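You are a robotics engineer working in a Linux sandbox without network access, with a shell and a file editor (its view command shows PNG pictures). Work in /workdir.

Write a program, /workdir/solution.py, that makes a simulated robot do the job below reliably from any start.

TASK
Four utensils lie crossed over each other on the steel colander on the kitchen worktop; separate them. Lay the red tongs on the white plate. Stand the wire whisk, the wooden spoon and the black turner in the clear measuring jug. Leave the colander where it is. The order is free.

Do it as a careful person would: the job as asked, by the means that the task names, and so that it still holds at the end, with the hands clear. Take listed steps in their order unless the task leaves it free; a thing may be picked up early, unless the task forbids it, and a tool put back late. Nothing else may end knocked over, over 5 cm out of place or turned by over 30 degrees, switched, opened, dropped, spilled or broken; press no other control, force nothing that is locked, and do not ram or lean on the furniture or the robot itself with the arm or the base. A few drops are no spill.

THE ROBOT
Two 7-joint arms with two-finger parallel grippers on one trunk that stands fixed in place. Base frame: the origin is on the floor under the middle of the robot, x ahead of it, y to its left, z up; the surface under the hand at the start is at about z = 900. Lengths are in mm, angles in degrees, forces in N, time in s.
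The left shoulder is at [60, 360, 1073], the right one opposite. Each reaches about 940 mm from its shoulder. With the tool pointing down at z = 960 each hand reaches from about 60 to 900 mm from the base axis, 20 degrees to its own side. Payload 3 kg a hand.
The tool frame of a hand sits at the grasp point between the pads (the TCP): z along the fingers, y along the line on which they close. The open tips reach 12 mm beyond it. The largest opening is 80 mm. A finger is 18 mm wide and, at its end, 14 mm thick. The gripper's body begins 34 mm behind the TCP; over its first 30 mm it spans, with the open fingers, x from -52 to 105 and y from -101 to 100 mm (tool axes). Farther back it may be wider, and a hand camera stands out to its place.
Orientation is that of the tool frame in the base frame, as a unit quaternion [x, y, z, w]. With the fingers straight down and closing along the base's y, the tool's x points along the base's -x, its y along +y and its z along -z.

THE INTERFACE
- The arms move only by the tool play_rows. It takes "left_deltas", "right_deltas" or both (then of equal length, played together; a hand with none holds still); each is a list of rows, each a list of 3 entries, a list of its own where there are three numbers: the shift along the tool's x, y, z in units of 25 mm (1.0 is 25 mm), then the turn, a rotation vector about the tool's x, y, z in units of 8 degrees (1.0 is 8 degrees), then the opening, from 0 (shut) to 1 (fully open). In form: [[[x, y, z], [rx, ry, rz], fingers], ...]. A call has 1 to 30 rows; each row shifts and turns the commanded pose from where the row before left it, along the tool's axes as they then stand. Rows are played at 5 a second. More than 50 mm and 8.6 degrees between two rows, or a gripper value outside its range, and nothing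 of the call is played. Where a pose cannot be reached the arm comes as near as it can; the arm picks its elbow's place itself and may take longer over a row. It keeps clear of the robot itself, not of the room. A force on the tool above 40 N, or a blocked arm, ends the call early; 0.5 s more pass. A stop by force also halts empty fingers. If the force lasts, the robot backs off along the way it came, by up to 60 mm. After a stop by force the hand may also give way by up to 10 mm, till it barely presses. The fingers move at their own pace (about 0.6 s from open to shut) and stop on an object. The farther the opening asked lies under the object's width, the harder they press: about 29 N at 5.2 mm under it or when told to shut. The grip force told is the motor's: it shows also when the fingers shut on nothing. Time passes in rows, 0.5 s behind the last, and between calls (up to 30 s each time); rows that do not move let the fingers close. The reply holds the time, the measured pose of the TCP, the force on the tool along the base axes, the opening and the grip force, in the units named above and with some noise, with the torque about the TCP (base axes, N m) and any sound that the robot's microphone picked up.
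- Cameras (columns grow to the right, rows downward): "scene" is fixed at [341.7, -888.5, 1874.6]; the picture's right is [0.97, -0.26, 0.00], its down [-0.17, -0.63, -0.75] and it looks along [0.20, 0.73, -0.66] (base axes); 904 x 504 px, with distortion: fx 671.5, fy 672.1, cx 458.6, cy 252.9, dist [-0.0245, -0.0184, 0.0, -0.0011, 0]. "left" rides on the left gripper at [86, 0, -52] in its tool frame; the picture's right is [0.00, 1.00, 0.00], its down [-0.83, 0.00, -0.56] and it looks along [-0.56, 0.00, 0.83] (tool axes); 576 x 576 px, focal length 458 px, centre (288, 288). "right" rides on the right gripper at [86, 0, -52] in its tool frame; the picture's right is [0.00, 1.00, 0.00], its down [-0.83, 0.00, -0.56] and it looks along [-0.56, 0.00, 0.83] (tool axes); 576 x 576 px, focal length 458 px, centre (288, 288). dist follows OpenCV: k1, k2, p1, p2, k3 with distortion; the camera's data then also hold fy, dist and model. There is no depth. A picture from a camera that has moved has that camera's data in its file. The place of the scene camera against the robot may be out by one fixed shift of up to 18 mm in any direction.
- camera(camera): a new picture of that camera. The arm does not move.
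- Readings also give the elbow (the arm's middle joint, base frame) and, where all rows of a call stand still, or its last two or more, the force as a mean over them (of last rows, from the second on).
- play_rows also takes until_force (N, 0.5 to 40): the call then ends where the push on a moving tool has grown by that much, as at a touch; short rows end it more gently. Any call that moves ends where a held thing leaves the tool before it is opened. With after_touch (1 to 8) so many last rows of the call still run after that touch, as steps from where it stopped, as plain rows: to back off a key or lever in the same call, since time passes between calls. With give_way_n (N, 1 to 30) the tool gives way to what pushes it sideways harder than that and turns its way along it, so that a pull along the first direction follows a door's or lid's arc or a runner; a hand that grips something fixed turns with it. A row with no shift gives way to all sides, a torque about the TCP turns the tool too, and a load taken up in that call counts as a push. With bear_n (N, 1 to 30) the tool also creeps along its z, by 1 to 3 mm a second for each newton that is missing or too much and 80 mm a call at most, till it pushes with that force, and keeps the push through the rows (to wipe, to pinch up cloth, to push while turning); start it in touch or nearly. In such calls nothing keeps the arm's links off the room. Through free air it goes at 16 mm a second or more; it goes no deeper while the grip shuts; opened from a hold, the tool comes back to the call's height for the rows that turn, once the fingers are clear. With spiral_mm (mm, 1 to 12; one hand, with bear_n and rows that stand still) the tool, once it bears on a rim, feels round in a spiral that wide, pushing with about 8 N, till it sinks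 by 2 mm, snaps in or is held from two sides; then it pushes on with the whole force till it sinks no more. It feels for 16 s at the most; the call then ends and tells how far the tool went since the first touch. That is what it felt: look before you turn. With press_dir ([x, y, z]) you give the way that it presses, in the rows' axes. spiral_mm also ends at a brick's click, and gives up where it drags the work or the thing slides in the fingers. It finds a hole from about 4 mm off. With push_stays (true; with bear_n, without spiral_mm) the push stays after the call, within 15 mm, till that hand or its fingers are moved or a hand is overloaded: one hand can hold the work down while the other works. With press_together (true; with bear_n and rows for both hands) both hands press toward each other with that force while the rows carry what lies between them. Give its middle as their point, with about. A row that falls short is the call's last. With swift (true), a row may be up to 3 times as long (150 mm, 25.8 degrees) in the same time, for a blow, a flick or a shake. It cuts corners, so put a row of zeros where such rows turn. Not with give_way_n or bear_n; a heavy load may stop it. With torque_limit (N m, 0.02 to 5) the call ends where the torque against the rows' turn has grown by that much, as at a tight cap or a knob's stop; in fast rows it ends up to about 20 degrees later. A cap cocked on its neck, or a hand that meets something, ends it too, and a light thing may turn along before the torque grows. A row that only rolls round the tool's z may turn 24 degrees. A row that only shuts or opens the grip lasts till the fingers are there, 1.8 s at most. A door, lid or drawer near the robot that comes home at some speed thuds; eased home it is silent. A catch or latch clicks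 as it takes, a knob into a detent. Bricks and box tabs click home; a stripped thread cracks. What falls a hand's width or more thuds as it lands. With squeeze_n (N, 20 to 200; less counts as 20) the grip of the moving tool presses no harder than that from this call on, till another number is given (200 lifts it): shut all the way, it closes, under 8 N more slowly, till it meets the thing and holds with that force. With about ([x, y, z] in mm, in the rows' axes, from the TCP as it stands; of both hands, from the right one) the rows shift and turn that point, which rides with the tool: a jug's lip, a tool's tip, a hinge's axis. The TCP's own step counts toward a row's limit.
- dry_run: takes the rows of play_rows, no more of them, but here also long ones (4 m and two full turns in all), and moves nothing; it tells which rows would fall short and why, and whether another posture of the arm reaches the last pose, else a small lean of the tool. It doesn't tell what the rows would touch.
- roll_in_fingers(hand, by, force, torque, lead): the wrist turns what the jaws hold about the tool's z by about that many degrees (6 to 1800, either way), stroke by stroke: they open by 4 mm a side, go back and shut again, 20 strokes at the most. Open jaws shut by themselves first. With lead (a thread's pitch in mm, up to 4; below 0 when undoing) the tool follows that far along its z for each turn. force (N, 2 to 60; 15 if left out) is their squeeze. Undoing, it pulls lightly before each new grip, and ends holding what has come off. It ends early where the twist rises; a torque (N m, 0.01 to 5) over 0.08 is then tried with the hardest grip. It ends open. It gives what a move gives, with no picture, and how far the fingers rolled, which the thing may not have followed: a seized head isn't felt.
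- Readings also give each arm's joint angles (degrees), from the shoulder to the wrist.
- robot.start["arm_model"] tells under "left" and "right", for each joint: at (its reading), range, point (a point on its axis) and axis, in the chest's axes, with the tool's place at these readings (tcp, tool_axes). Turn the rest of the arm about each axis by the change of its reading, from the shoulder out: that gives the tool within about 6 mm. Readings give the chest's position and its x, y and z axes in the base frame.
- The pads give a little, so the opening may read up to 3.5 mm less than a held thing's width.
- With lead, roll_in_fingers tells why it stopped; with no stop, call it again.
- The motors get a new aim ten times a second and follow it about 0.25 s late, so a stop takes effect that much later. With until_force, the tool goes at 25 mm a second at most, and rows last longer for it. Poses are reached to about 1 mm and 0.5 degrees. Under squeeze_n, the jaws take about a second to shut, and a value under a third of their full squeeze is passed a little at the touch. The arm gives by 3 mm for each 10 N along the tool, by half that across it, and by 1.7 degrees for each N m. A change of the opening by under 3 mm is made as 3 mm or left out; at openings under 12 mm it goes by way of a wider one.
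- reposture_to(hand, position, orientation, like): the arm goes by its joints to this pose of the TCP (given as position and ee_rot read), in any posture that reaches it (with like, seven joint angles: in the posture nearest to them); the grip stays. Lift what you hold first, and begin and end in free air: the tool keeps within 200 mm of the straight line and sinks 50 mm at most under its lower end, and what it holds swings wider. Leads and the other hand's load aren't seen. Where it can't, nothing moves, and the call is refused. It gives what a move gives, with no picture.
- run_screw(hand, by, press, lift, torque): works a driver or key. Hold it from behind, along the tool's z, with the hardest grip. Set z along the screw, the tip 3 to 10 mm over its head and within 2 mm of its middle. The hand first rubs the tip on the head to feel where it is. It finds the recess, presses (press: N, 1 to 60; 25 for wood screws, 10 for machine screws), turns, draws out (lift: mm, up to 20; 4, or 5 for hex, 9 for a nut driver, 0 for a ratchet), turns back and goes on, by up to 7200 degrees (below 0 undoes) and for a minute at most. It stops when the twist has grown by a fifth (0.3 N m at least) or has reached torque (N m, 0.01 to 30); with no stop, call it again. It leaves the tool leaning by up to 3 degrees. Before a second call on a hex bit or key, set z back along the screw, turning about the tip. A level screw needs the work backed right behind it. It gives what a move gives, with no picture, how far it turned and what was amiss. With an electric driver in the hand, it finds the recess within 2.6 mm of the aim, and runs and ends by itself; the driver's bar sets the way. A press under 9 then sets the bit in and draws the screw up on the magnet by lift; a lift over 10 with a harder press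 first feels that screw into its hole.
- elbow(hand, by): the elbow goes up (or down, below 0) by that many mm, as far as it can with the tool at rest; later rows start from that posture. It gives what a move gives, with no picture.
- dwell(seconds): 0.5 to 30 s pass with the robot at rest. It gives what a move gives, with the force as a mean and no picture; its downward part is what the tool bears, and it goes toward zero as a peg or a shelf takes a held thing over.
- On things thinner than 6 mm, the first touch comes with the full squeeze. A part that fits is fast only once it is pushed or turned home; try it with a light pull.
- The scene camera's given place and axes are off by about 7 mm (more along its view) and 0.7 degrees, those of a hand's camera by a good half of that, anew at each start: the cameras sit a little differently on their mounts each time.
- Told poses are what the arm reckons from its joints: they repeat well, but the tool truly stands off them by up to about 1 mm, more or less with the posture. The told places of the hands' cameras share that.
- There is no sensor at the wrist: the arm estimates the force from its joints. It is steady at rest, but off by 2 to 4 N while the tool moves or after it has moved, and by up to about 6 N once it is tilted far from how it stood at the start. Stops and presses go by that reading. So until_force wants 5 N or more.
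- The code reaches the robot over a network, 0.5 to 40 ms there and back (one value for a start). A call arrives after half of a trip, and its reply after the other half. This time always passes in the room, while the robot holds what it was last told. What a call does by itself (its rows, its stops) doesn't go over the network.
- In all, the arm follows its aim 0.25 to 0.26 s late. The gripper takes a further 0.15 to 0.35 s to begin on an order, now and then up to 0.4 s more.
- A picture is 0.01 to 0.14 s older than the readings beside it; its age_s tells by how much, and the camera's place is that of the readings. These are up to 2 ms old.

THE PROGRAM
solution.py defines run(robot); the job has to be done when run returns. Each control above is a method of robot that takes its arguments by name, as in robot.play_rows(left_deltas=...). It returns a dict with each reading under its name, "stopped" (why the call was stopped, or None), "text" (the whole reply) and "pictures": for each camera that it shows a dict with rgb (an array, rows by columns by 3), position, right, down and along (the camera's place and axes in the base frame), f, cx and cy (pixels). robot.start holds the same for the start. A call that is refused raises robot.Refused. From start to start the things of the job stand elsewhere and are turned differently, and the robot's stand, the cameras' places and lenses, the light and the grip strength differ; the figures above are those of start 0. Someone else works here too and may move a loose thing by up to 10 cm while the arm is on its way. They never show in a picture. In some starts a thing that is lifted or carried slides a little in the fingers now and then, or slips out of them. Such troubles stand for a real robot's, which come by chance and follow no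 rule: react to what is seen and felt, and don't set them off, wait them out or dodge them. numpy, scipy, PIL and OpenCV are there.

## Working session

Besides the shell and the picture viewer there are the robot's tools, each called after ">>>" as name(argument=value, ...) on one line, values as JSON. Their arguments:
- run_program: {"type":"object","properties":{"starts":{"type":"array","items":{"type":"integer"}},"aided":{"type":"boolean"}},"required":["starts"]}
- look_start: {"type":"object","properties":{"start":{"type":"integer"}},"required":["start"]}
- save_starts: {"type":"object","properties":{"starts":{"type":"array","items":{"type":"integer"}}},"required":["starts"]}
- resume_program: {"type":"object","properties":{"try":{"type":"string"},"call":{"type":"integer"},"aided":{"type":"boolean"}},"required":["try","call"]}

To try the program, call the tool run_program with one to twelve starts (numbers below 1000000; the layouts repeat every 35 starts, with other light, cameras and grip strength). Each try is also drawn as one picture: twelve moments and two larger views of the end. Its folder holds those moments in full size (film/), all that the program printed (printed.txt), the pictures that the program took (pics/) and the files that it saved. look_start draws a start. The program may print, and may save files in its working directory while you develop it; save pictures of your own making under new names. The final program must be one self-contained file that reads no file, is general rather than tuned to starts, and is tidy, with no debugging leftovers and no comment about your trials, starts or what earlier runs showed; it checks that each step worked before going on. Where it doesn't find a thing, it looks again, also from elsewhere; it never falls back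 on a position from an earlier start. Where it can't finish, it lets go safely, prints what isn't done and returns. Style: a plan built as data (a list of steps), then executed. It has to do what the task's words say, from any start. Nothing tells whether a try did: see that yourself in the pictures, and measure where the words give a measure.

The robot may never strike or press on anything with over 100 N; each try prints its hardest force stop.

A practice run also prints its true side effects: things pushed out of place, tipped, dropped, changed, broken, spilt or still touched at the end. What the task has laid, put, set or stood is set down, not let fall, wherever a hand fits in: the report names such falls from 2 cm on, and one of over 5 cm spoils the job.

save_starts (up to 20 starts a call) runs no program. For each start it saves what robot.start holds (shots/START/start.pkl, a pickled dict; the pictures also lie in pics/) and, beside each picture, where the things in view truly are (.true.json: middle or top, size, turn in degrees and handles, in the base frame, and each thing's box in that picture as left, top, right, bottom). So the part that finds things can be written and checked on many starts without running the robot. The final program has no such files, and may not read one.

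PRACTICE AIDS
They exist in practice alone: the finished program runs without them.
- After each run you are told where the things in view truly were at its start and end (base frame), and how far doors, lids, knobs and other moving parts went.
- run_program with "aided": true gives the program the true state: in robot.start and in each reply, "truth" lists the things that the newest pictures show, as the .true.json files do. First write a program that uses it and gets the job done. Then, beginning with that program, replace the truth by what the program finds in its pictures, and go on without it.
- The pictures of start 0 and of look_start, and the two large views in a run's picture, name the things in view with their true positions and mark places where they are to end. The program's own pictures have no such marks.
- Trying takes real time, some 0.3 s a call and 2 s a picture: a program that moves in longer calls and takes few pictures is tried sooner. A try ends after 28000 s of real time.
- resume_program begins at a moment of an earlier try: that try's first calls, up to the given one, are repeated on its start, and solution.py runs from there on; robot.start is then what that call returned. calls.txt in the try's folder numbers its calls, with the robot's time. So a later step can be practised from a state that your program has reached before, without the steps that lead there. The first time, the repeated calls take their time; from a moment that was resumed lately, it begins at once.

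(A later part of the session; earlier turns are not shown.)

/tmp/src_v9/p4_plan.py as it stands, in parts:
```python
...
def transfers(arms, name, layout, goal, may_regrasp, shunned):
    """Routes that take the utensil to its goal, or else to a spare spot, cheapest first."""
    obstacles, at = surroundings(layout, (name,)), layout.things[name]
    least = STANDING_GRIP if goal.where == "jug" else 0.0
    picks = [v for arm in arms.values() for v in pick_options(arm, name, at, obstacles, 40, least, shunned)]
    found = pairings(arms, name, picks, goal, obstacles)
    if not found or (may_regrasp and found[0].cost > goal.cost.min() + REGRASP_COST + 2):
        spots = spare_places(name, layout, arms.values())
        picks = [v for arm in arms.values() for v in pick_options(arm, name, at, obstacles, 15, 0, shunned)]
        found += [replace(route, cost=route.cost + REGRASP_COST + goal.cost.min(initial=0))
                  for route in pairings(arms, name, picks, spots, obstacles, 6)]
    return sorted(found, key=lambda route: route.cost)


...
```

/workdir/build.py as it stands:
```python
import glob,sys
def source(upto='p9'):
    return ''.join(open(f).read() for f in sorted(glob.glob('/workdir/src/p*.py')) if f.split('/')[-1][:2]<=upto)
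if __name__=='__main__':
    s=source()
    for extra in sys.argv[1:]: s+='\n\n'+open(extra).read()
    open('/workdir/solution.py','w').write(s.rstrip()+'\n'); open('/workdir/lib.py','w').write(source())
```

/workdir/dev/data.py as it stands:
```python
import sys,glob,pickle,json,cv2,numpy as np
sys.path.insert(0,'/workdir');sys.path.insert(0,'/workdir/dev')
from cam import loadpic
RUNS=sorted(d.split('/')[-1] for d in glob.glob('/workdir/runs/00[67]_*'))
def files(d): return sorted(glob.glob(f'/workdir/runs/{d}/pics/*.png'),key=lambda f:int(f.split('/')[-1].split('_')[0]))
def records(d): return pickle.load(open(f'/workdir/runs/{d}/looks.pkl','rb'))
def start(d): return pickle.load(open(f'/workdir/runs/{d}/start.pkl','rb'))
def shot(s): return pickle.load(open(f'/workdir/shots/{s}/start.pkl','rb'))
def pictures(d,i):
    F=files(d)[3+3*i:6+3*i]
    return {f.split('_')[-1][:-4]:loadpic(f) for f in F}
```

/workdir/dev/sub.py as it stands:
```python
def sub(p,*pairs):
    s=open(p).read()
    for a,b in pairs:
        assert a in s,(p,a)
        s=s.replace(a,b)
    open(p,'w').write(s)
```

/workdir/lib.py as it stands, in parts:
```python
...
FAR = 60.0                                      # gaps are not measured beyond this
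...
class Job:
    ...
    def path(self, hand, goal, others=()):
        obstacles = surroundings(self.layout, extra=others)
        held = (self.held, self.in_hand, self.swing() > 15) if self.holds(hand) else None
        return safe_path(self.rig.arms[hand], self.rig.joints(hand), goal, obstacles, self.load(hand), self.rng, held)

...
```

```bash
cd /workdir && cat dev/feas.py; cat src/p5_rig.py; cat dev/spy.py
```

```text
# feas.py starts... : offline routes for whole layouts from the truth
import sys,time;sys.path.insert(0,'/workdir/dev')
from st import *
from truth import things,true_kitchen,fill
def lay(s): return fill(Layout(true_kitchen(s,pose,turn)),things(s),pose,turn)
if __name__=='__main__':
  for s in map(int,sys.argv[1:]):
    L=lay(s);arms={h:Arm(h,shot(s)) for h in HANDS};row=[];t=time.time();left=['tongs','whisk','spoon','turner']
    if len(L.things)<7: print(s,'incomplete',list(L.things));continue
    for n in list(left):
        left.remove(n);R=transfers(arms,n,L,goal_places(n,L,arms,left),True,())
        if not R: row.append(n[:2]+' NONE');del L.things[n];continue
        r=R[0];row.append(f"{n[:2]} {desc(r.pick)}>{r.places.where[:2]}{r.place.cost:.1f}"+(f"/{np.hypot(*r.place.rise[:2]):.0f}" if r.places.where=='jug' else ''))
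        if r.places.where=='jug': L.things[n]=settled(n,L.things['jug'],lean_way(L.things['jug'],r.place.at))
        else: del L.things[n]
    print(s,*row,f'{time.time()-t:.0f}s',sep=' | ',flush=True)

# ---------------------------------------------------------------------------------- driving the robot

class Rig:
    """The robot: its latest readings, and moves that report what went wrong."""

    def __init__(self, robot):
        self.robot, self.now = robot, robot.start
        self.arms = {hand: Arm(hand, robot.start) for hand in HANDS}
        self.asked = {hand: 80.0 for hand in HANDS}         # the opening that each hand is told to keep
        self.mounts = {}                                    # the pose of each camera on what carries it
        for name in CAMERAS:
            picture = robot.start["pictures"][name]
            axes = np.column_stack([picture["right"], picture["down"], picture["along"]])
            self.mounts[name] = inverse(self.carrier(name)) @ pose(picture["position"], axes)

    def joints(self, hand):
        return np.array(self.now[hand + "_joint angles"], float)

    def tool(self, hand):
        return pose(self.now[hand + "_position"], Rotation.from_quat(self.now[hand + "_ee_rot"]).as_matrix())

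    def carrier(self, camera):
        return self.tool(camera) if camera in HANDS else pose()

    def camera(self, name):
        return self.carrier(name) @ self.mounts[name]

    def width(self, hand):
        return self.now[hand + "_grip_width"]

    def body(self, hand, joints=None, opening=80.0, spare=25.0):
        """Balls round a whole arm, with some room to spare."""
        links, tool = self.arms[hand].balls(self.joints(hand) if joints is None else joints)
        balls = np.concatenate([np.column_stack([links, LINK_RADII]), placed(hand_balls(opening), tool)])
        return balls + [0, 0, 0, spare]

    def play(self, hand, rows, **options):
        for first in range(0, len(rows), 30):
            self.now = self.robot.play_rows(**{hand + "_deltas": rows[first:first + 30]}, **options)
            if self.now["stopped"]:
                break
        return self.now["stopped"]

    def glide(self, hand, target, speed=70.0, **options):
        """Move the tool in a straight line; gives the reason if it was stopped on the way."""
        start = self.tool(hand)
        shift = target[:3, 3] - start[:3, 3]
        twist = Rotation.from_matrix(start[:3, :3].T @ target[:3, :3]).as_rotvec()
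        count = int(max(np.linalg.norm(shift) * 5 / speed, np.degrees(np.linalg.norm(twist)) / 5)) + 1
        rows = [[(Rotation.from_rotvec(-twist * i / count).apply(shift @ start[:3, :3]) / count / 25).tolist(),
                 (np.degrees(twist) / count / 8).tolist(), self.asked[hand] / 80] for i in range(count)]
        return self.play(hand, rows, **options)

    def fingers(self, hand, *openings):
        self.asked[hand] = openings[-1]
        self.play(hand, [[[0, 0, 0], [0, 0, 0], w / 80] for w in (*openings, openings[-1])])

    def swing(self, hand, corners, stride):
        """Follow a joint path; gives the reason if it was stopped on the way."""
        for a, b in zip(corners, corners[1:]):
            for joints in np.linspace(a, b, int(joint_distance(a, b) / stride) + 2)[1:]:
                elbow, tool = self.arms[hand].frames(joints)[[3, 7]]
                self.now = self.robot.reposture_to(
                    hand=hand, position=tool[:3, 3].tolist(), like=joints.tolist(),
                    orientation=Rotation.from_matrix(tool[:3, :3]).as_quat().tolist())
                if self.now["stopped"]:
                    return self.now["stopped"]
                if np.linalg.norm(self.now[hand + "_elbow"] - elbow[:3, 3]) > 45:
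                    return "its elbow went another way than planned"
        return None
import sys, time, pickle, json, copy
exec(open('/workdir/dev/truth.py').read())
np.set_printoptions(precision=0, suppress=True, linewidth=170)
SHORT = {**NAMES, 'colander': 'colander', 'measuring jug': 'jug', 'dinner plate': 'plate'}
LOG = open('log.txt', 'w')
def log(*a): print(*a, file=LOG, flush=True)
def tl(r):
    t = r.get('truth') or []
    return {x['name']: x for x in (t if isinstance(t, list) else t['things']) if x['name'] in SHORT}
def desc(v):
    g = inverse(v.grasp.in_hand); z = g[:3, 2]
    return f"{v.hand[0]}{g[0,3]:.0f}p{np.degrees(np.arcsin(z[0])):.0f}r{np.degrees(np.arctan2(z[1],-z[2])):.0f}{'s%d' % v.grasp.skew if v.grasp.skew else ''}:{v.cost:.1f}"

class Spy:
    """Wraps the robot: logs calls and what the truth says has moved."""
    def __init__(self, robot):
        self._r, self.start, self.Refused = robot, robot.start, robot.Refused
        self.T, self.shown, self.n, self.job, self.now, self.inhand = tl(robot.start), {}, 0, None, robot.start, None
        self.shown = dict(self.T)
    def __getattr__(self, name):
        def call(**kw):
            self.n += 1
            try: r = getattr(self._r, name)(**kw)
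            except self.Refused as e:
                log(f'  #{self.n} REFUSED', e, kw.get('hand'), np.array(kw.get('like', [])), *[np.array(self.now[h + '_joint angles']) for h in HANDS]); raise
            if 'left_position' in r: self.now = r
            if r.get('stopped'): log(f'  #{self.n} STOPPED', r['stopped'])
            if 'microphone' in r['text'] or 'sound' in r['text']: log(f'  #{self.n} SOUND', [l for l in r['text'].split('\n') if 'sound' in l or 'microphone' in l])
            self.fresh = tl(r); self.T.update(self.fresh)
            held = self.job and self.job.held
            for k, t in self.fresh.items():
                if SHORT[k] == held:
                    h = self.job.route.place.hand
                    tool = pose(self.now[h + '_position'], Rotation.from_quat(self.now[h + '_ee_rot']).as_matrix())
                    p = apply(inverse(tool), np.array([t['handles'][0], t['centre']]))
                    if self.inhand is None or np.abs(p - self.inhand).max() > 3:
                        log(f'  #{self.n} t{self.now["time"]:.0f} inhand {held}', p.ravel(), 'w', self.now[h + '_grip_width']); self.inhand = p
                    self.shown[k] = t
                elif k not in self.shown or np.abs(np.subtract(t['centre'], self.shown[k]['centre'])).max() > 2.5:
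                    log(f'  #{self.n} t{self.now["time"]:.0f} {name} moved {SHORT[k]}', self.shown.get(k, {}).get('centre'), '->', t['centre'], 'z', t['foot_top_z'], 'yaw', t['yaw'],
                        'tcp', *[np.array(self.now[h + '_position']) for h in HANDS]); self.shown[k] = t
            if not held: self.inhand = None
            return r
        return call


MARK = {'whisk': 61, 'spoon': 90, 'turner': 58, 'tongs': 129}
EVENTS, FOUND, NPIC = [], {}, [0]
def shape_name(shape): return next((n for n, s in SHAPES.items() if s is shape), next((n for n, s in HELD_SHAPES.items() if s is shape), 'pads'))
_find, _view, _add = Match.find, View.__init__, Eyes.add_views
def find(self, *a, **k):
    f = _find(self, *a, **k); FOUND.setdefault(shape_name(self.shape), []).append(f); return f
Match.find = find
def add_views(self, cameras=CAMERAS):
    _add(self, cameras)
    for v in self.views[-len(cameras):]: v.index = NPIC[0]; NPIC[0] += 1
Eyes.add_views = add_views
def err(n, at, tr):
    if n in VESSELS:
        dy = (np.degrees(np.arctan2(*(inverse(tr) @ at)[[1, 0], 0])) + 90) % (360 if n == 'jug' else 180) - 90
        return np.linalg.norm((at - tr)[:3, 3]), 0 if n == 'plate' else dy
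    L = UTENSILS[n].length; o = {'tongs': 6, 'whisk': 4}.get(n, 0)
    return tuple(np.linalg.norm(on_axis(at, 0, L) - on_axis(tr, o, L + o), axis=1))
def spy_eyes(method):
    inner = getattr(Eyes, method)
    def outer(self, *a, **k):
        spy = self.rig.robot; FOUND.clear(); before = dict(self.layout.things); t0 = time.process_time()
        out = inner(self, *a, **k)
        est = dict(self.layout.things); truth = fill(Layout(), spy.T, pose, turn).things
        if method == 'find_in_hand': est[a[1]] = self.rig.tool(a[0]) @ out[0]
        EVENTS.append(dict(method=method, args=a, kw=k, call=spy.n, before=before, est=est, truth=truth, kitchen=self.layout.kitchen, mounts=dict(self.rig.mounts), seen=set(self.seen), missed=set(self.missed),
                           found={n: [(f.at, f.score, f.shown, f.quality) for f in F] for n, F in FOUND.items()}, held=spy.job and spy.job.held,
                           views=[(v.name, v.index, v.camera, v.robot) for v in self.views], now={k: v for k, v in self.rig.now.items() if k not in ('pictures', 'truth', 'arm_model')}))
        row = []
        for n in (a[1],) if method == 'find_in_hand' else LOOKING_ORDER:
            if n in FOUND or method == 'adjust':
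                e = '' if n not in truth or n not in est else ' e%.0f,%.0f' % err(n, est[n], truth[n])
                m = moved_by(n, before[n], est[n]) if n in before and n in est else 0
                row.append(n[:2] + ('!' if n in self.missed else '' if n in self.seen or method == 'find_in_hand' else '?') + (' NONE' if n not in est else e) + (f' m{m:.0f}' if m > 4 else '') + ' q' + '>'.join(f'{f.quality*100:.0f}/{f.shown:.1f}' for f in FOUND.get(n, [])))
        if method == 'find_in_hand': row.append('shift%s%s' % ('' if out[1] else ' UNSURE', ' h%.0f ' % np.linalg.norm(on_axis(est[a[1]], MARK[a[1]]) - on_axis(truth.get(a[1], pose()), MARK[a[1]] + 4 * (a[1] == 'whisk')))) + '%s' % (on_axis(out[0], 0, UTENSILS[a[1]].length) - on_axis(a[2], 0, UTENSILS[a[1]].length)).ravel())
        log(f'    E{len(EVENTS)-1} {method[:3]} v{len(self.views)} t{time.process_time()-t0:.0f}', '|'.join(row))
        return out
    setattr(Eyes, method, outer)
for m in ('update', 'adjust', 'follow_all', 'find_in_hand'): spy_eyes(m)
def moved_by(name, old, new):
    stations = (0, UTENSILS[name].length) if name in UTENSILS else (0,)
    return np.linalg.norm(on_axis(new, *stations) - on_axis(old, *stations), axis=1).max()
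def spy_job(name):
    inner = getattr(Job, name)
    def outer(self, *a, **k):
        spy = self.rig.robot; spy.job = self; t0 = time.process_time()
        log(f'#{spy.n} t{spy.now["time"]:.0f} {name}', *a)
        STATES.append(dict(step=name, args=a, call=spy.n, layout=copy.deepcopy(self.layout), route=copy.deepcopy(self.route and replace(self.route, places=replace(self.route.places, poses=None, cost=None, rises=None))),
                           now={k: v for k, v in self.rig.now.items() if k not in ('pictures', 'truth', 'arm_model')}, mounts=dict(self.rig.mounts), held=self.held, in_hand=self.in_hand))
        try: return inner(self, *a, **k)
        except Trouble as e: log('  TROUBLE' if type(e) is Trouble else '  CHANGE', e); raise
        finally:
            if name in ('choose_route', 'choose_place', 'choose_slide') and self.route: log('  route', desc(self.route.pick), self.route.places.where, f'{self.route.place.cost:.1f} cpu {time.process_time()-t0:.0f}', self.route.place.rise)
            if name == 'lift': log('  width', self.rig.width(self.route.pick.hand), 'of', self.route.pick.grasp.width)
    setattr(Job, name, outer)
STATES = []
for m in ('survey', 'choose_route', 'choose_slide', 'approach', 'grip', 'slide', 'lift', 'put', 'inspect', 'choose_place'): spy_job(m)
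plain_run = run
def run(robot):
    pickle.dump({k: v for k, v in robot.start.items()}, open('start.pkl', 'wb'))
    t0 = time.time()
    try: plain_run(Spy(robot))
    finally:
        log('real', round(time.time() - t0), 'cpu', round(time.process_time()))
        def plain(x):
            if hasattr(x, '__dataclass_fields__'): return {'_type': type(x).__name__, **{k: plain(v) for k, v in vars(x).items()}}
            return {k: plain(v) for k, v in x.items()} if type(x) is dict else [plain(v) for v in x] if type(x) is list else x
        for e in EVENTS: e['args'] = [list(a) if isinstance(a, dict) else a for a in e['args']]
        pickle.dump(plain(dict(events=EVENTS, states=STATES)), open('trace.pkl', 'wb'))
```

```bash
cd /workdir && python3 - <<'E'
import sys; sys.path.insert(0,'dev')
from sub import sub
sub('src/p4_plan.py',("goal.cost.min(initial=0))","goal.cost.min(initial=FAR))"))
sub('dev/spy.py',("for m in ('survey',","for m in ('find_vessels', 'survey',"))
E
python3 build.py; grep -n "^FAR" src/*.py
export OMP_NUM_THREADS=1 OPENBLAS_NUM_THREADS=1
(python3 dev/feas.py 22 $(seq 0 16) > /tmp/f1.txt 2>&1 &) ; timeout 570 python3 dev/feas.py $(seq 17 21) $(seq 23 34) > /tmp/f2.txt 2>&1; cat /tmp/f1.txt /tmp/f2.txt
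```

```text
src/p3_world.py:4:FAR = 60.0                                      # gaps are not measured beyond this
22 | to l185p-30r0:0.7>pl0.8 | wh r251p-30r0:2.5>ju2.2/29 | sp r201p-30r10:1.0>ju8.9/24 | tu r203p-40r30s28:6.5>ju3.9/13 | 19s
0 | to r165p30r-10:1.1>pl1.3 | wh l190p0r-20:0.8>ju2.3/29 | sp l181p-20r20:0.2>ju4.2/14 | tu l201p-30r0:0.5>ju3.4/22 | 23s
1 | to r165p-10r0:0.2>pl0.6 | wh r250p0r30:4.0>ju2.1/28 | sp r201p10r10:1.7>ju5.4/14 | tu r151p10r0:0.0>sp2.6 | 25s
2 | to r185p-30r0:0.8>pl0.5 | wh r241p-20r0:2.4>ju2.0/29 | sp r201p-20r10:0.8>ju5.5/24 | tu r201p-40r20s28:4.6>ju4.0/14 | 14s
3 | to r165p-30r0:0.5>pl1.4 | wh r251p-30r50:3.5>ju2.3/28 | sp r180p10r30:1.0>ju6.1/14 | tu r181p10r40:3.1>ju6.6/8 | 18s
4 | to NONE | wh l240p0r-20:2.0>ju2.1/28 | sp l191p-30r10:0.4>ju4.0/14 | tu r181p-40r0:0.5>ju4.5/13 | 17s
5 | to r165p-20r0:0.2>pl0.5 | wh r240p-10r10:2.2>ju2.0/28 | sp r201p0r10:0.3>ju4.6/14 | tu r181p0r20:1.3>ju3.7/12 | 20s
6 | to r174p20r-30:5.2>sp1.7 | wh r240p-10r-20:2.2>ju2.1/29 | sp r201p-30r0:0.5>ju5.0/24 | tu r201p-20r-10:0.6>ju3.8/13 | 21s
7 | to r165p-10r0:0.2>pl0.6 | wh r250p0r30:2.6>ju2.1/28 | sp r201p0r20:1.3>ju3.9/14 | tu l181p10r0:0.2>ju3.9/12 | 28s
8 | to l75p20r0:0.5>pl1.5 | wh r251p-30r50:3.3>ju2.1/28 | sp r181p10r10:0.1>ju6.0/13 | tu r181p10r10:0.6>ju6.1/12 | 23s
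9 | to l95p0r0:0.3>pl0.7 | wh r230p0r20:1.8>ju2.3/26 | sp r201p10r0:1.4>ju6.6/13 | tu r201p10r10:1.1>ju6.4/13 | 27s
10 | to r175p-10r0:0.3>pl0.9 | wh r251p-30r50:3.3>ju2.1/28 | sp r181p10r10:0.1>ju6.0/13 | tu r181p10r10:0.6>ju6.1/12 | 22s
11 | to l165p-10r0:0.2>pl0.5 | wh r250p0r40:2.7>ju2.3/29 | sp r201p10r20:0.5>ju5.4/14 | tu l181p10r0:0.2>ju5.7/12 | 32s
12 | to r85p20r-20:2.0>pl2.4 | wh l250p-10r-20:2.4>ju2.3/29 | sp l201p-20r-10:0.5>ju3.3/24 | tu l201p-30r0:1.0>ju3.7/13 | 23s
13 | to r165p-30r0:0.4>pl2.3 | wh r251p-30r50:3.3>ju2.1/28 | sp r181p10r10:0.1>ju6.0/13 | tu r181p10r10:0.6>ju6.1/12 | 22s
14 | to r155p10r0:0.1>pl0.4 | wh r249p20r20:3.2>ju1.9/29 | sp r181p-10r20:0.9>ju4.2/14 | tu l181p10r0:0.2>ju6.1/12 | 31s
15 | to r165p-10r0:0.2>pl0.6 | wh r251p-30r40:5.7>ju2.0/29 | sp r201p10r20:0.7>ju5.7/11 | tu r181p10r10:0.6>ju5.4/12 | 22s
17 | to r165p-10r0:0.2>pl0.6 | wh r249p20r20:3.2>ju1.9/29 | sp r201p0r20:1.6>ju3.7/14 | tu l181p10r-10:0.5>ju4.9/14 | 32s
18 | to l95p-30r0:0.5>pl0.8 | wh l240p-10r-20:2.2>ju2.1/28 | sp l181p-20r10:0.2>ju3.9/14 | tu l181p-20r10:1.0>ju4.3/14 | 20s
19 | to l65p10r10:0.7>pl5.2 | wh r251p-30r50:3.3>ju2.0/28 | sp r181p10r10:0.1>ju6.1/13 | tu r181p10r0:0.3>ju4.6/12 | 23s
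20 | to r155p20r0:0.2>pl0.8 | wh r249p20r30:3.0>ju2.3/28 | sp r201p0r10:2.4>ju4.8/13 | tu r201p10r10:0.8>ju5.7/13 | 25s
21 | to l165p-30r0:0.4>pl0.8 | wh l251p-30r10:2.6>ju2.1/29 | sp r201p-30r0:0.5>ju3.3/24 | tu r201p-40r20:1.5>ju3.8/13 | 21s
23 | to r165p-10r0:0.2>pl0.7 | wh r251p-30r50:3.3>ju2.0/28 | sp r201p0r20:1.4>ju3.6/14 | tu l181p10r0:0.2>ju3.9/12 | 28s
24 | to r165p-20r0:0.3>pl0.3 | wh r240p-10r0:2.0>ju1.9/29 | sp r201p0r10:0.4>ju4.2/24 | tu r181p-40r0:0.5>ju4.3/13 | 22s
25 | to r75p30r-20:1.7>pl2.3 | wh l251p-20r-30:2.7>ju1.9/29 | sp r201p-30r0:0.6>ju4.8/24 | tu r191p-30r0:0.8>ju4.6/14 | 17s
26 | to r155p10r0:0.1>pl0.4 | wh r249p20r20:3.2>ju2.0/29 | sp r182p-10r30:1.6>ju3.6/10 | tu r181p10r0:0.2>ju5.4/10 | 28s
27 | to r75p30r0:0.8>pl0.9 | wh l28p0r-30:1.6>sp5.0 | sp NONE | tu l201p-30r-10:0.7>ju1.6/30 | 16s
28 | to r165p-30r10:0.6>pl1.1 | wh r230p10r30:2.2>ju2.2/29 | sp r171p20r20:0.2>sp2.6 | tu r181p10r40:3.3>ju5.1/7 | 19s
29 | to r165p-30r10:1.1>pl1.3 | wh NONE | sp r161p30r0:0.2>sp2.1 | tu r151p30r0:0.2>sp2.0 | 17s
30 | to r165p-30r10:0.6>pl1.0 | wh NONE | sp r181p30r0:0.2>sp2.5 | tu r151p20r0:0.3>sp2.0 | 22s
31 | to r155p20r0:0.2>pl0.6 | wh r249p20r20:3.2>ju1.9/29 | sp r201p0r20:1.6>ju3.7/14 | tu l181p10r-10:0.5>ju4.9/14 | 27s
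32 | to r165p-10r0:0.2>pl0.6 | wh r250p0r30:3.3>ju2.2/29 | sp r201p0r20:1.4>ju3.8/14 | tu r201p10r10:0.9>ju6.5/12 | 28s
33 | to l95p-30r10:0.7>pl0.9 | wh r230p10r30:2.1>ju2.1/28 | sp r181p-10r20:0.9>ju4.0/13 | tu l181p10r-20:1.3>ju4.1/13 | 24s
34 | to r95p10r0:0.2>pl0.5 | wh r28p20r-30:1.7>sp4.2 | sp NONE | tu r201p0r-20:1.0>ju1.5/28 | 22s
```

```bash
cd /workdir && python3 build.py dev/spy.py
```

```text
(no output)
```

>>> run_program(starts=[1002,57,92,22,64,65,39,38], aided=true)

```text
start 1002: the program ran to its end; ended at 582 s after 281 calls; force stops 0; side effects: none; picture: runs/025_start1002/film.png
truly, at the start (base frame, mm): tongs middle [891.0, 16.0, 1048.0], turned 180.0 degrees; dinner plate middle [630.0, 145.0, 912.0], turned -90.0 degrees; whisk middle [889.0, -98.0, 1044.0], turned -169.0 degrees; measuring jug middle [595.0, -149.0, 972.0], turned -122.0 degrees; wooden spoon middle [837.0, -9.0, 1032.0], turned -90.0 degrees; turner middle [926.0, -10.0, 1032.0], turned -91.0 degrees; colander middle [886.0, -9.0, 962.0], turned -90.0 degrees; microwave timer dial middle [744.0, -188.0, 1500.0], turned to 0.0 degrees (shut 0.0, open 300.0); microwave door middle [772.0, 36.0, 1542.0], turned to 0.0 degrees (shut 0.0, open 100.0); fridge door middle [463.0, 635.0, 1317.0], turned to 0.0 degrees (shut 0.0, open 82.0)
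truly, at the end (base frame, mm): tongs middle [645.0, 151.0, 936.0], turned -49.0 degrees; dinner plate middle [630.0, 145.0, 912.0], turned -90.0 degrees; whisk middle [572.0, -153.0, 1030.0], turned -167.0 degrees; measuring jug middle [596.0, -149.0, 972.0], turned -122.0 degrees; wooden spoon middle [639.0, -162.0, 1032.0], turned -59.0 degrees; turner middle [924.0, -10.0, 1032.0], turned -91.0 degrees; colander middle [886.0, -9.0, 962.0], turned -90.0 degrees; microwave timer dial middle [744.0, -188.0, 1500.0], turned to 0.0 degrees (shut 0.0, open 300.0); microwave door middle [772.0, 36.0, 1542.0], turned to 0.0 degrees (shut 0.0, open 100.0)
truly, parts that move: microwave timer dial turns from 0 (shut) to 300 (open) degrees: 0 at the start, 0 to 0 on the way, 0 at the end; microwave door turns from 0 (shut) to 100 (open) degrees: 0 at the start, 0 to 0 on the way, 0 at the end; fridge door turns from 0 (shut) to 82 (open) degrees: 0 at the start, 0 to 0 on the way, 0 at the end; top kitchen drawer slides from 0 (shut) to 410 (open) mm: 0 at the start, 0 to 0 on the way, 0 at the end; front left hob knob turns from 0 (shut) to 240 (open) degrees: 0 at the start, 0 to 0 on the way, 0 at the end; middle kitchen drawer slides from 0 (shut) to 410 (open) mm: 0 at the start, 0 to 0 on the way, 0 at the end; back left hob knob turns from 0 (shut) to 240 (open) degrees: 0 at the start, 0 to 0 on the way, 0 at the end; oven function knob turns from 0 (shut) to 120 (open) degrees: 0 at the start, 0 to 0 on the way, 0 at the end
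Planning anew: it is hard to reach the turner.
Trouble in choose_route: no hand can take the turner now.
Trouble in choose_route: no hand can take the turner now.
Trouble in choose_route: no hand can take the turner now.
Trouble in choose_route: no hand can take the turner now.
Trouble in choose_route: no hand can take the turner now.
Not done: turner to the jug

start 57: the program ran to its end; ended at 466 s after 250 calls; force stops 0; side effects: none; picture: runs/025_start57/film.png
truly, at the start (base frame, mm): tongs middle [891.0, 16.0, 1048.0], turned 180.0 degrees; dinner plate middle [630.0, 145.0, 912.0], turned -90.0 degrees; whisk middle [889.0, -98.0, 1044.0], turned -169.0 degrees; measuring jug middle [595.0, -149.0, 972.0], turned -122.0 degrees; wooden spoon middle [837.0, -9.0, 1032.0], turned -90.0 degrees; turner middle [926.0, -10.0, 1032.0], turned -91.0 degrees; colander middle [886.0, -9.0, 962.0], turned -90.0 degrees; microwave door middle [772.0, 36.0, 1542.0], turned to 0.0 degrees (shut 0.0, open 100.0)
truly, at the end (base frame, mm): tongs middle [647.0, 146.0, 939.0], turned -51.0 degrees; dinner plate middle [630.0, 145.0, 912.0], turned -90.0 degrees; whisk middle [598.0, -172.0, 1027.0], turned -91.0 degrees; measuring jug middle [595.0, -149.0, 972.0], turned -122.0 degrees; wooden spoon middle [630.0, -171.0, 1034.0], turned -79.0 degrees; turner middle [599.0, -84.0, 1045.0], turned 69.0 degrees; colander middle [887.0, -11.0, 962.0], turned -91.0 degrees; microwave door middle [772.0, 36.0, 1542.0], turned to 0.0 degrees (shut 0.0, open 100.0)
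truly, parts that move: microwave door turns from 0 (shut) to 100 (open) degrees: 0 at the start, 0 to 0 on the way, 0 at the end; front left hob knob turns from 0 (shut) to 240 (open) degrees: 0 at the start, 0 to 0 on the way, 0 at the end; top kitchen drawer slides from 0 (shut) to 410 (open) mm: 0 at the start, 0 to 0 on the way, 0 at the end; middle kitchen drawer slides from 0 (shut) to 410 (open) mm: 0 at the start, 0 to 0 on the way, 0 at the end; back left hob knob turns from 0 (shut) to 240 (open) degrees: 0 at the start, 0 to 0 on the way, 0 at the end
All four utensils are in place.

start 92: the program ran to its end; ended at 612 s after 282 calls; force stops 0; side effects: none; picture: runs/025_start92/film.png
truly, at the start (base frame, mm): tongs middle [891.0, 16.0, 1048.0], turned 180.0 degrees; dinner plate middle [630.0, 145.0, 912.0], turned -90.0 degrees; whisk middle [888.0, -98.0, 1044.0], turned -169.0 degrees; measuring jug middle [595.0, -150.0, 972.0], turned -122.0 degrees; wooden spoon middle [837.0, -9.0, 1032.0], turned -90.0 degrees; turner middle [926.0, -10.0, 1032.0], turned -91.0 degrees; colander middle [886.0, -9.0, 962.0], turned -90.0 degrees; microwave timer dial middle [744.0, -189.0, 1500.0], turned to 0.0 degrees (shut 0.0, open 300.0); microwave power dial middle [744.0, -189.0, 1590.0], turned to 180.0 degrees (shut 0.0, open 180.0); fridge door middle [463.0, 635.0, 1317.0], turned to 0.0 degrees (shut 0.0, open 82.0); microwave door middle [772.0, 36.0, 1542.0], turned to 0.0 degrees (shut 0.0, open 100.0)
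truly, at the end (base frame, mm): tongs middle [647.0, 147.0, 939.0], turned -50.0 degrees; dinner plate middle [630.0, 145.0, 912.0], turned -90.0 degrees; whisk middle [577.0, -138.0, 1031.0], turned 165.0 degrees; measuring jug middle [595.0, -149.0, 972.0], turned -122.0 degrees; wooden spoon middle [643.0, -151.0, 1031.0], turned 5.0 degrees; turner middle [925.0, -10.0, 1032.0], turned -91.0 degrees; colander middle [886.0, -9.0, 962.0], turned -91.0 degrees; microwave timer dial middle [744.0, -189.0, 1500.0], turned to 0.0 degrees (shut 0.0, open 300.0); microwave door middle [772.0, 36.0, 1542.0], turned to 0.0 degrees (shut 0.0, open 100.0); microwave power dial middle [744.0, -189.0, 1590.0], turned to 180.0 degrees (shut 0.0, open 180.0)
truly, parts that move: microwave timer dial turns from 0 (shut) to 300 (open) degrees: 0 at the start, 0 to 0 on the way, 0 at the end; microwave power dial turns from 0 (shut) to 180 (open) degrees: 180 at the start, 180 to 180 on the way, 180 at the end; fridge door turns from 0 (shut) to 82 (open) degrees: 0 at the start, 0 to 0 on the way, 0 at the end; microwave door turns from 0 (shut) to 100 (open) degrees: 0 at the start, 0 to 0 on the way, 0 at the end; top kitchen drawer slides from 0 (shut) to 410 (open) mm: 0 at the start, 0 to 0 on the way, 0 at the end; front left hob knob turns from 0 (shut) to 240 (open) degrees: 0 at the start, 0 to 0 on the way, 0 at the end; back left hob knob turns from 0 (shut) to 240 (open) degrees: 0 at the start, 0 to 0 on the way, 0 at the end; middle kitchen drawer slides from 0 (shut) to 410 (open) mm: 0 at the start, 0 to 0 on the way, 0 at the end
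Planning anew: it is hard to reach the turner.
Trouble in choose_route: no hand can take the turner now.
Trouble in choose_route: no hand can take the turner now.
Trouble in choose_route: no hand can take the turner now.
Trouble in choose_route: no hand can take the turner now.
Trouble in choose_route: no hand can take the turner now.
Not done: turner to the jug

start 22: the program ran to its end; ended at 641 s after 314 calls; force stops 0; side effects: none; picture: runs/025_start22/film.png
truly, at the start (base frame, mm): tongs middle [891.0, 16.0, 1048.0], turned 180.0 degrees; dinner plate middle [630.0, 145.0, 912.0], turned -90.0 degrees; whisk middle [888.0, -98.0, 1044.0], turned -169.0 degrees; measuring jug middle [595.0, -150.0, 972.0], turned -122.0 degrees; wooden spoon middle [837.0, -9.0, 1032.0], turned -90.0 degrees; turner middle [926.0, -10.0, 1032.0], turned -91.0 degrees; colander middle [886.0, -9.0, 962.0], turned -90.0 degrees; microwave timer dial middle [744.0, -189.0, 1500.0], turned to 0.0 degrees (shut 0.0, open 300.0); fridge door middle [463.0, 635.0, 1317.0], turned to 0.0 degrees (shut 0.0, open 82.0); microwave door middle [772.0, 36.0, 1542.0], turned to 0.0 degrees (shut 0.0, open 100.0)
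truly, at the end (base frame, mm): tongs middle [649.0, 147.0, 939.0], turned -50.0 degrees; dinner plate middle [630.0, 145.0, 912.0], turned -90.0 degrees; measuring jug middle [595.0, -150.0, 972.0], turned -122.0 degrees; turner middle [928.0, -10.0, 1032.0], turned -88.0 degrees; colander middle [886.0, -9.0, 962.0], turned -90.0 degrees; microwave timer dial middle [744.0, -189.0, 1500.0], turned to 0.0 degrees (shut 0.0, open 300.0); microwave door middle [772.0, 36.0, 1542.0], turned to 0.0 degrees (shut 0.0, open 100.0); top kitchen drawer middle [695.0, -15.0, 774.0], slid to 0.0 (shut 0.0, open 410.0)
truly, parts that move: microwave timer dial turns from 0 (shut) to 300 (open) degrees: 0 at the start, 0 to 0 on the way, 0 at the end; fridge door turns from 0 (shut) to 82 (open) degrees: 0 at the start, 0 to 0 on the way, 0 at the end; microwave door turns from 0 (shut) to 100 (open) degrees: 0 at the start, 0 to 0 on the way, 0 at the end; top kitchen drawer slides from 0 (shut) to 410 (open) mm: 0 at the start, 0 to 0 on the way, 0 at the end; front left hob knob turns from 0 (shut) to 240 (open) degrees: 0 at the start, 0 to 0 on the way, 0 at the end; middle kitchen drawer slides from 0 (shut) to 410 (open) mm: 0 at the start, 0 to 0 on the way, 0 at the end; back left hob knob turns from 0 (shut) to 240 (open) degrees: 0 at the start, 0 to 0 on the way, 0 at the end; oven function knob turns from 0 (shut) to 120 (open) degrees: 0 at the start, 0 to 0 on the way, 0 at the end
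Trouble in lift: the right arm was stopped: its elbow went another way than planned.
Trouble in lift: the turner slipped out of the fingers.
Planning anew: it is hard to reach the turner.
Trouble in choose_route: no hand can take the turner now.
Trouble in choose_route: no hand can take the turner now.
Trouble in choose_route: no hand can take the turner now.
Trouble in choose_route: no hand can take the turner now.
Not done: turner to the jug

start 64: the program ran to its end; ended at 1739 s after 821 calls; force stops 0; side effects: none; picture: runs/025_start64/film.png
truly, at the start (base frame, mm): tongs middle [871.0, -135.0, 1048.0], turned -82.0 degrees; dinner plate middle [597.0, 173.0, 912.0], turned 71.0 degrees; whisk middle [984.0, -120.0, 1044.0], turned -71.0 degrees; measuring jug middle [597.0, -63.0, 972.0], turned 2.0 degrees; wooden spoon middle [904.0, -185.0, 1032.0], turned 8.0 degrees; turner middle [892.0, -97.0, 1032.0], turned 8.0 degrees; colander middle [897.0, -136.0, 962.0], turned 8.0 degrees; microwave timer dial middle [744.0, -189.0, 1500.0], turned to 0.0 degrees (shut 0.0, open 300.0); microwave door middle [772.0, 36.0, 1542.0], turned to 0.0 degrees (shut 0.0, open 100.0)
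truly, at the end (base frame, mm): tongs middle [609.0, 183.0, 936.0], turned -19.0 degrees; dinner plate middle [597.0, 173.0, 912.0], turned 71.0 degrees; whisk middle [584.0, -113.0, 1032.0], turned -69.0 degrees; measuring jug middle [593.0, -87.0, 972.0], turned -8.0 degrees; wooden spoon middle [620.0, -105.0, 1035.0], turned -60.0 degrees; turner middle [544.0, -43.0, 1037.0], turned 136.0 degrees; colander middle [897.0, -136.0, 962.0], turned 8.0 degrees; microwave timer dial middle [744.0, -189.0, 1500.0], turned to 0.0 degrees (shut 0.0, open 300.0); microwave door middle [772.0, 36.0, 1542.0], turned to 0.0 degrees (shut 0.0, open 100.0)
truly, parts that move: microwave timer dial turns from 0 (shut) to 300 (open) degrees: 0 at the start, 0 to 0 on the way, 0 at the end; microwave door turns from 0 (shut) to 100 (open) degrees: 0 at the start, 0 to 0 on the way, 0 at the end; top kitchen drawer slides from 0 (shut) to 410 (open) mm: 0 at the start, 0 to 0 on the way, 0 at the end; middle kitchen drawer slides from 0 (shut) to 410 (open) mm: 0 at the start, 0 to 0 on the way, 0 at the end; hood light switch turns from -7 (shut) to 7 (open) degrees: 7 at the start, 7 to 7 on the way, 7 at the end; front left hob knob turns from 0 (shut) to 240 (open) degrees: 0 at the start, 0 to 0 on the way, 0 at the end; back left hob knob turns from 0 (shut) to 240 (open) degrees: 0 at the start, 0 to 0 on the way, 0 at the end; oven function knob turns from 0 (shut) to 120 (open) degrees: 0 at the start, 0 to 0 on the way, 0 at the end
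Planning anew: it is hard to reach the whisk.
Planning anew: the whisk was laid down for a new grasp.
Planning anew: the spoon was laid down for a new grasp.
Trouble in lift: the spoon slipped out of the fingers.
Trouble in lift: the turner slipped out of the fingers.
Trouble in lift: the spoon slipped out of the fingers.
Planning anew: the turner was laid down for a new grasp.
Trouble in lift: the turner slipped out of the fingers.
Trouble in grip: the right arm was stopped: stopped in row 3 (right hand): the force on the tool changed by as much as was asked; the commanded pose now lies on the row's line, as far along as the tool got.
Trouble in grip: the fingers shut on nothing at the whisk.
Trouble in approach: the whisk is no longer where it was.
Planning anew: the spoon does not lie as it seemed to.
Planning anew: it is hard to reach the spoon.
Planning anew: the turner does not lie as it seemed to.
Trouble in put: the right arm was stopped: stopped in row 2 (right hand): the force on the tool changed by as much as was asked; the commanded pose now lies on the row's line, as far along as the tool got.
Trouble in put: the right arm was stopped: stopped in row 3 (right hand): the force on the tool changed by as much as was asked; the commanded pose now lies on the row's line, as far along as the tool got.
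Trouble in put: the right arm was stopped: stopped in row 3 (right hand): the force on the tool changed by as much as was asked; the commanded pose now lies on the row's line, as far along as the tool got.
Planning anew: the spoon was laid down for a new grasp.
All four utensils are in place.

start 65: the program ran to its end; ended at 697 s after 354 calls; force stops 0; side effects: none; picture: runs/025_start65/film.png
truly, at the start (base frame, mm): tongs middle [846.0, -135.0, 1048.0], turned -83.0 degrees; dinner plate middle [680.0, 145.0, 912.0], turned -90.0 degrees; whisk middle [959.0, -123.0, 1043.0], turned -74.0 degrees; measuring jug middle [624.0, -265.0, 972.0], turned -90.0 degrees; wooden spoon middle [878.0, -186.0, 1032.0], turned 7.0 degrees; turner middle [868.0, -98.0, 1032.0], turned 6.0 degrees; colander middle [872.0, -137.0, 962.0], turned 7.0 degrees; microwave timer dial middle [794.0, -188.0, 1500.0], turned to 0.0 degrees (shut 0.0, open 300.0); microwave door middle [822.0, 36.0, 1542.0], turned to 0.0 degrees (shut 0.0, open 100.0)
truly, at the end (base frame, mm): tongs middle [682.0, 133.0, 939.0], turned -60.0 degrees; dinner plate middle [680.0, 145.0, 912.0], turned -90.0 degrees; whisk middle [629.0, -277.0, 1032.0], turned -54.0 degrees; measuring jug middle [624.0, -265.0, 972.0], turned -90.0 degrees; wooden spoon middle [606.0, -292.0, 1037.0], turned -75.0 degrees; turner middle [679.0, -263.0, 1048.0], turned -43.0 degrees; colander middle [872.0, -137.0, 962.0], turned 7.0 degrees; microwave timer dial middle [794.0, -188.0, 1500.0], turned to 0.0 degrees (shut 0.0, open 300.0); front left hob knob middle [523.0, -385.0, 815.0], turned to 0.0 degrees (shut 0.0, open 240.0); top kitchen drawer middle [745.0,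 -15.0, 774.0], slid to 0.0 (shut 0.0, open 410.0); back left hob knob middle [523.0, -440.0, 815.0], turned to 0.0 degrees (shut 0.0, open 240.0); oven function knob middle [522.0, -508.0, 818.0], turned to 0.0 degrees (shut 0.0, open 120.0)
truly, parts that move: microwave timer dial turns from 0 (shut) to 300 (open) degrees: 0 at the start, 0 to 0 on the way, 0 at the end; microwave door turns from 0 (shut) to 100 (open) degrees: 0 at the start, 0 to 0 on the way, 0 at the end; front left hob knob turns from 0 (shut) to 240 (open) degrees: 0 at the start, 0 to 0 on the way, 0 at the end; back left hob knob turns from 0 (shut) to 240 (open) degrees: 0 at the start, 0 to 0 on the way, 0 at the end; oven function knob turns from 0 (shut) to 120 (open) degrees: 0 at the start, 0 to 0 on the way, 0 at the end; oven temperature knob turns from 0 (shut) to 250 (open) degrees: 0 at the start, 0 to 0 on the way, 0 at the end; top kitchen drawer slides from 0 (shut) to 410 (open) mm: 0 at the start, 0 to 0 on the way, 0 at the end; middle kitchen drawer slides from 0 (shut) to 410 (open) mm: 0 at the start, 0 to 0 on the way, 0 at the end
Planning anew: it is hard to reach the whisk.
Planning anew: the whisk was laid down for a new grasp.
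Planning anew: the turner was laid down for a new grasp.
All four utensils are in place.

start 39: the program ran to its end; ended at 382 s after 219 calls; force stops 0; side effects: none; picture: runs/025_start39/film.png
truly, at the start (base frame, mm): tongs middle [916.0, -67.0, 1048.0], turned 90.0 degrees; dinner plate middle [672.0, 216.0, 912.0], turned -10.0 degrees; whisk middle [802.0, -64.0, 1044.0], turned 101.0 degrees; measuring jug middle [614.0, -198.0, 972.0], turned -36.0 degrees; wooden spoon middle [891.0, -13.0, 1032.0], turned 180.0 degrees; turner middle [890.0, -102.0, 1032.0], turned 179.0 degrees; colander middle [891.0, -62.0, 962.0], turned 180.0 degrees; microwave timer dial middle [794.0, -138.0, 1500.0], turned to 0.0 degrees (shut 0.0, open 300.0); microwave door middle [822.0, 86.0, 1542.0], turned to 0.0 degrees (shut 0.0, open 100.0)
truly, at the end (base frame, mm): tongs middle [632.0, 193.0, 935.0], turned 161.0 degrees; dinner plate middle [672.0, 216.0, 912.0], turned -10.0 degrees; whisk middle [618.0, -220.0, 1028.0], turned -61.0 degrees; measuring jug middle [613.0, -198.0, 972.0], turned -36.0 degrees; wooden spoon middle [599.0, -148.0, 1030.0], turned 110.0 degrees; turner middle [553.0, -148.0, 1040.0], turned 115.0 degrees; colander middle [891.0, -62.0, 962.0], turned 180.0 degrees; microwave timer dial middle [794.0, -138.0, 1500.0], turned to 0.0 degrees (shut 0.0, open 300.0); microwave door middle [822.0, 86.0, 1542.0], turned to 0.0 degrees (shut 0.0, open 100.0); front left hob knob middle [523.0, -335.0, 815.0], turned to 0.0 degrees (shut 0.0, open 240.0); back left hob knob middle [523.0, -390.0, 815.0], turned to 0.0 degrees (shut 0.0, open 240.0)
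truly, parts that move: microwave timer dial turns from 0 (shut) to 300 (open) degrees: 0 at the start, 0 to 0 on the way, 0 at the end; microwave door turns from 0 (shut) to 100 (open) degrees: 0 at the start, 0 to 0 on the way, 0 at the end; front left hob knob turns from 0 (shut) to 240 (open) degrees: 0 at the start, 0 to 0 on the way, 0 at the end; back left hob knob turns from 0 (shut) to 240 (open) degrees: 0 at the start, 0 to 0 on the way, 0 at the end; oven function knob turns from 0 (shut) to 120 (open) degrees: 0 at the start, 0 to 0 on the way, 0 at the end; top kitchen drawer slides from 0 (shut) to 410 (open) mm: 0 at the start, 0 to 0 on the way, 0 at the end; oven temperature knob turns from 0 (shut) to 250 (open) degrees: 0 at the start, 0 to 0 on the way, 0 at the end; back right hob knob turns from 0 (shut) to 240 (open) degrees: 0 at the start, 0 to 0 on the way, 0 at the end
Planning anew: it is hard to reach the tongs.
All four utensils are in place.

start 38: the program ran to its end; ended at 573 s after 314 calls; force stops 0; side effects: none; picture: runs/025_start38/film.png
truly, at the start (base frame, mm): tongs middle [839.0, -112.0, 1048.0], turned -99.0 degrees; dinner plate middle [663.0, 173.0, 912.0], turned -170.0 degrees; whisk middle [951.0, -131.0, 1044.0], turned -87.0 degrees; measuring jug middle [624.0, -265.0, 972.0], turned -90.0 degrees; wooden spoon middle [856.0, -169.0, 1032.0], turned -9.0 degrees; turner middle [870.0, -81.0, 1032.0], turned -9.0 degrees; colander middle [863.0, -120.0, 962.0], turned -9.0 degrees; microwave timer dial middle [794.0, -189.0, 1500.0], turned to 0.0 degrees (shut 0.0, open 300.0); microwave door middle [822.0, 36.0, 1542.0], turned to 0.0 degrees (shut 0.0, open 100.0)
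truly, at the end (base frame, mm): tongs middle [659.0, 151.0, 939.0], turned -160.0 degrees; dinner plate middle [663.0, 173.0, 912.0], turned -170.0 degrees; whisk middle [619.0, -279.0, 1029.0], turned -80.0 degrees; measuring jug middle [624.0, -265.0, 972.0], turned -90.0 degrees; wooden spoon middle [595.0, -283.0, 1034.0], turned -99.0 degrees; turner middle [632.0, -190.0, 1040.0], turned 102.0 degrees; colander middle [863.0, -120.0, 962.0], turned -9.0 degrees; microwave door middle [822.0, 36.0, 1542.0], turned to 0.0 degrees (shut 0.0, open 100.0); microwave timer dial middle [794.0, -189.0, 1500.0], turned to 0.0 degrees (shut 0.0, open 300.0)
truly, parts that move: microwave timer dial turns from 0 (shut) to 300 (open) degrees: 0 at the start, 0 to 0 on the way, 0 at the end; microwave door turns from 0 (shut) to 100 (open) degrees: 0 at the start, 0 to 0 on the way, 0 at the end; front left hob knob turns from 0 (shut) to 240 (open) degrees: 0 at the start, 0 to 0 on the way, 0 at the end; back left hob knob turns from 0 (shut) to 240 (open) degrees: 0 at the start, 0 to 0 on the way, 0 at the end; oven function knob turns from 0 (shut) to 120 (open) degrees: 0 at the start, 0 to 0 on the way, 0 at the end; top kitchen drawer slides from 0 (shut) to 410 (open) mm: 0 at the start, 0 to 0 on the way, 0 at the end; fridge door turns from 0 (shut) to 82 (open) degrees: 0 at the start, 0 to 0 on the way, 0 at the end; middle kitchen drawer slides from 0 (shut) to 410 (open) mm: 0 at the start, 0 to 0 on the way, 0 at the end
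Planning anew: the turner was laid down for a new grasp.
All four utensils are in place.
```

```bash
cd /workdir && python3 dev/brief.py 025_start1002 | cut -c1-220 | head -70; echo; cat dev/brief.py dev/st.py dev/lg.py
```

```text
== 025_start1002
  #3 survey 
  #15 to l175p-30r0:0.5 plate h16 > h18 h19 
  #60 wh l251p-30r20:2.7 jug h6? h4? h4? h4? h1 h3 > CP h4? h3? CP h7 h7 h8 h3 h4 h1 
  #157 sp r191p-30r0:0.7 jug h1 > h1 h3 h3 
  #206 tu [it is hard to reach the turner] r191p-30r0:0.7 jug 
  #206 tu [no hand can take the turner now] r191p-30r0:0.7 jug 
  #209 survey 
  #219 tu [no hand can take the turner now] r191p-30r0:0.7 jug 
  #222 survey 
  #235 tu [no hand can take the turner now] r191p-30r0:0.7 jug 
  #238 survey 
  #251 tu [no hand can take the turner now] r191p-30r0:0.7 jug 
  #254 survey 
  #266 tu [no hand can take the turner now] r191p-30r0:0.7 jug 
  #269 survey 
  real 2380 cpu 611

# brief.py runprefix : one line for each utensil move
import sys,re,glob
for d in sorted(glob.glob(f'/workdir/runs/{sys.argv[1]}*')):
    print('==',d.split('/')[-1],end='');step=None
    for l in open(d+'/log.txt'):
        l=l.rstrip()
        if m:=re.match(r'#(\d+) t\d+ (\w+) ?(\w*)',l):
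            step=m[2]
            if step in('choose_route','survey','choose_slide'): print(f'\n  #{m[1]}',m[3][:2] or 'survey',end=' ')
            elif step=='choose_place': print('CP',end=' ')
            elif step=='put': print('>',end=' ')
        elif l.startswith('  route') and step in('choose_route','choose_slide'): print(*l.split()[1:3],end=' ')
        elif m:=re.search(r'E\d+ fin .*shift( UNSURE)? h(\d+)',l): print('h'+m[2]+('?' if m[1] else ''),end=' ')
        elif m:=re.match(r'\s+(TROUBLE|CHANGE) (.*)',l): print('['+m[2][:44]+']',end=' ')
        elif m:=re.match(r'\s+#(\d+) (REFUSED|STOPPED|SOUND)(.*)',l): print(f'{m[2]}#{m[1]}',end=' ')
        elif l.startswith('real'): print('\n ',l)
import sys;sys.path.insert(0,'/workdir/dev')
from data import *
import lib
from lib import *
np.set_printoptions(precision=1,suppress=True,linewidth=170)
def build(x):
    if type(x) is dict and x.get('_type')=='Grasp': x.setdefault('met',x['in_hand']);x.setdefault('skew',0)
    if type(x) is dict and x.get('_type')=='Visit': x.setdefault('rise',100*UP)
    if type(x) is dict and x.get('_type')=='Places' and 'rise' in x: x['rises']=x.pop('rise')
    if type(x) is dict and '_type' in x: return getattr(lib,x['_type'])(**{k:build(v) for k,v in x.items() if k!='_type'})
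    return {k:build(v) for k,v in x.items()} if type(x) is dict else [build(v) for v in x] if type(x) is list else x
class Rob:
    class Refused(Exception): pass
    def __init__(s,d): s.start=start(d)
def job_at(d,call,step=None):
    S=[s for s in pickle.load(open(f'/workdir/runs/{d}/trace.pkl','rb'))['states'] if s['call']==call and step in (None,s['step'])][0];S=build(S)
    cal=Eyes.calibrate;Eyes.calibrate=lambda *a:None;j=Job(Rob(d));Eyes.calibrate=cal
    j.layout.kitchen=S['layout'].kitchen;j.layout.things.update(S['layout'].things);j.rig.now=S['now'];j.rig.mounts=S['mounts'];j.route=S['route'];j.held=S['held'];j.in_hand=S.get('in_hand');return j
def desc(v):
    g = inverse(v.grasp.in_hand); z = g[:3, 2]
    return f"{v.hand[0]}{g[0,3]:.0f}p{np.degrees(np.arcsin(z[0])):.0f}r{np.degrees(np.arctan2(z[1],-z[2])):.0f}{'s%d' % v.grasp.skew if v.grasp.skew else ''}:{v.cost:.1f}"
# lg.py run from to [names]: log between call numbers, perception rows cut to the names (two letters each)
import sys,re
d,a,b=sys.argv[1],int(sys.argv[2]),int(sys.argv[3]);names=sys.argv[4].split(',') if len(sys.argv)>4 else []
n=0
for l in open(f'/workdir/runs/{d}/log.txt'):
    l=l.rstrip();m=re.match(r'\s*#(\d+)',l)
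    if m: n=int(m[1])
    if not a<=n<=b: continue
    if l.startswith('    E'):
        m=re.match(r'    (E\d+ \w+) v\d+ t\d+ (.*)',l);keep=[p for p in m[2].split('|') if p[:2] in names or (p[:2]=='sh' and m[2][:2] in names)]
        if keep: print('   ',m[1],'|'.join(keep))
    else:
        l=re.sub(r' tcp .*','',l);l=re.sub(r'\.0\b','',l);l=re.sub(r'; the commanded.*','',l);l=re.sub(r'\[[^\]]*\] -> ','',l);l=re.sub(r' +',' ',l)
        print(l[:150])
```

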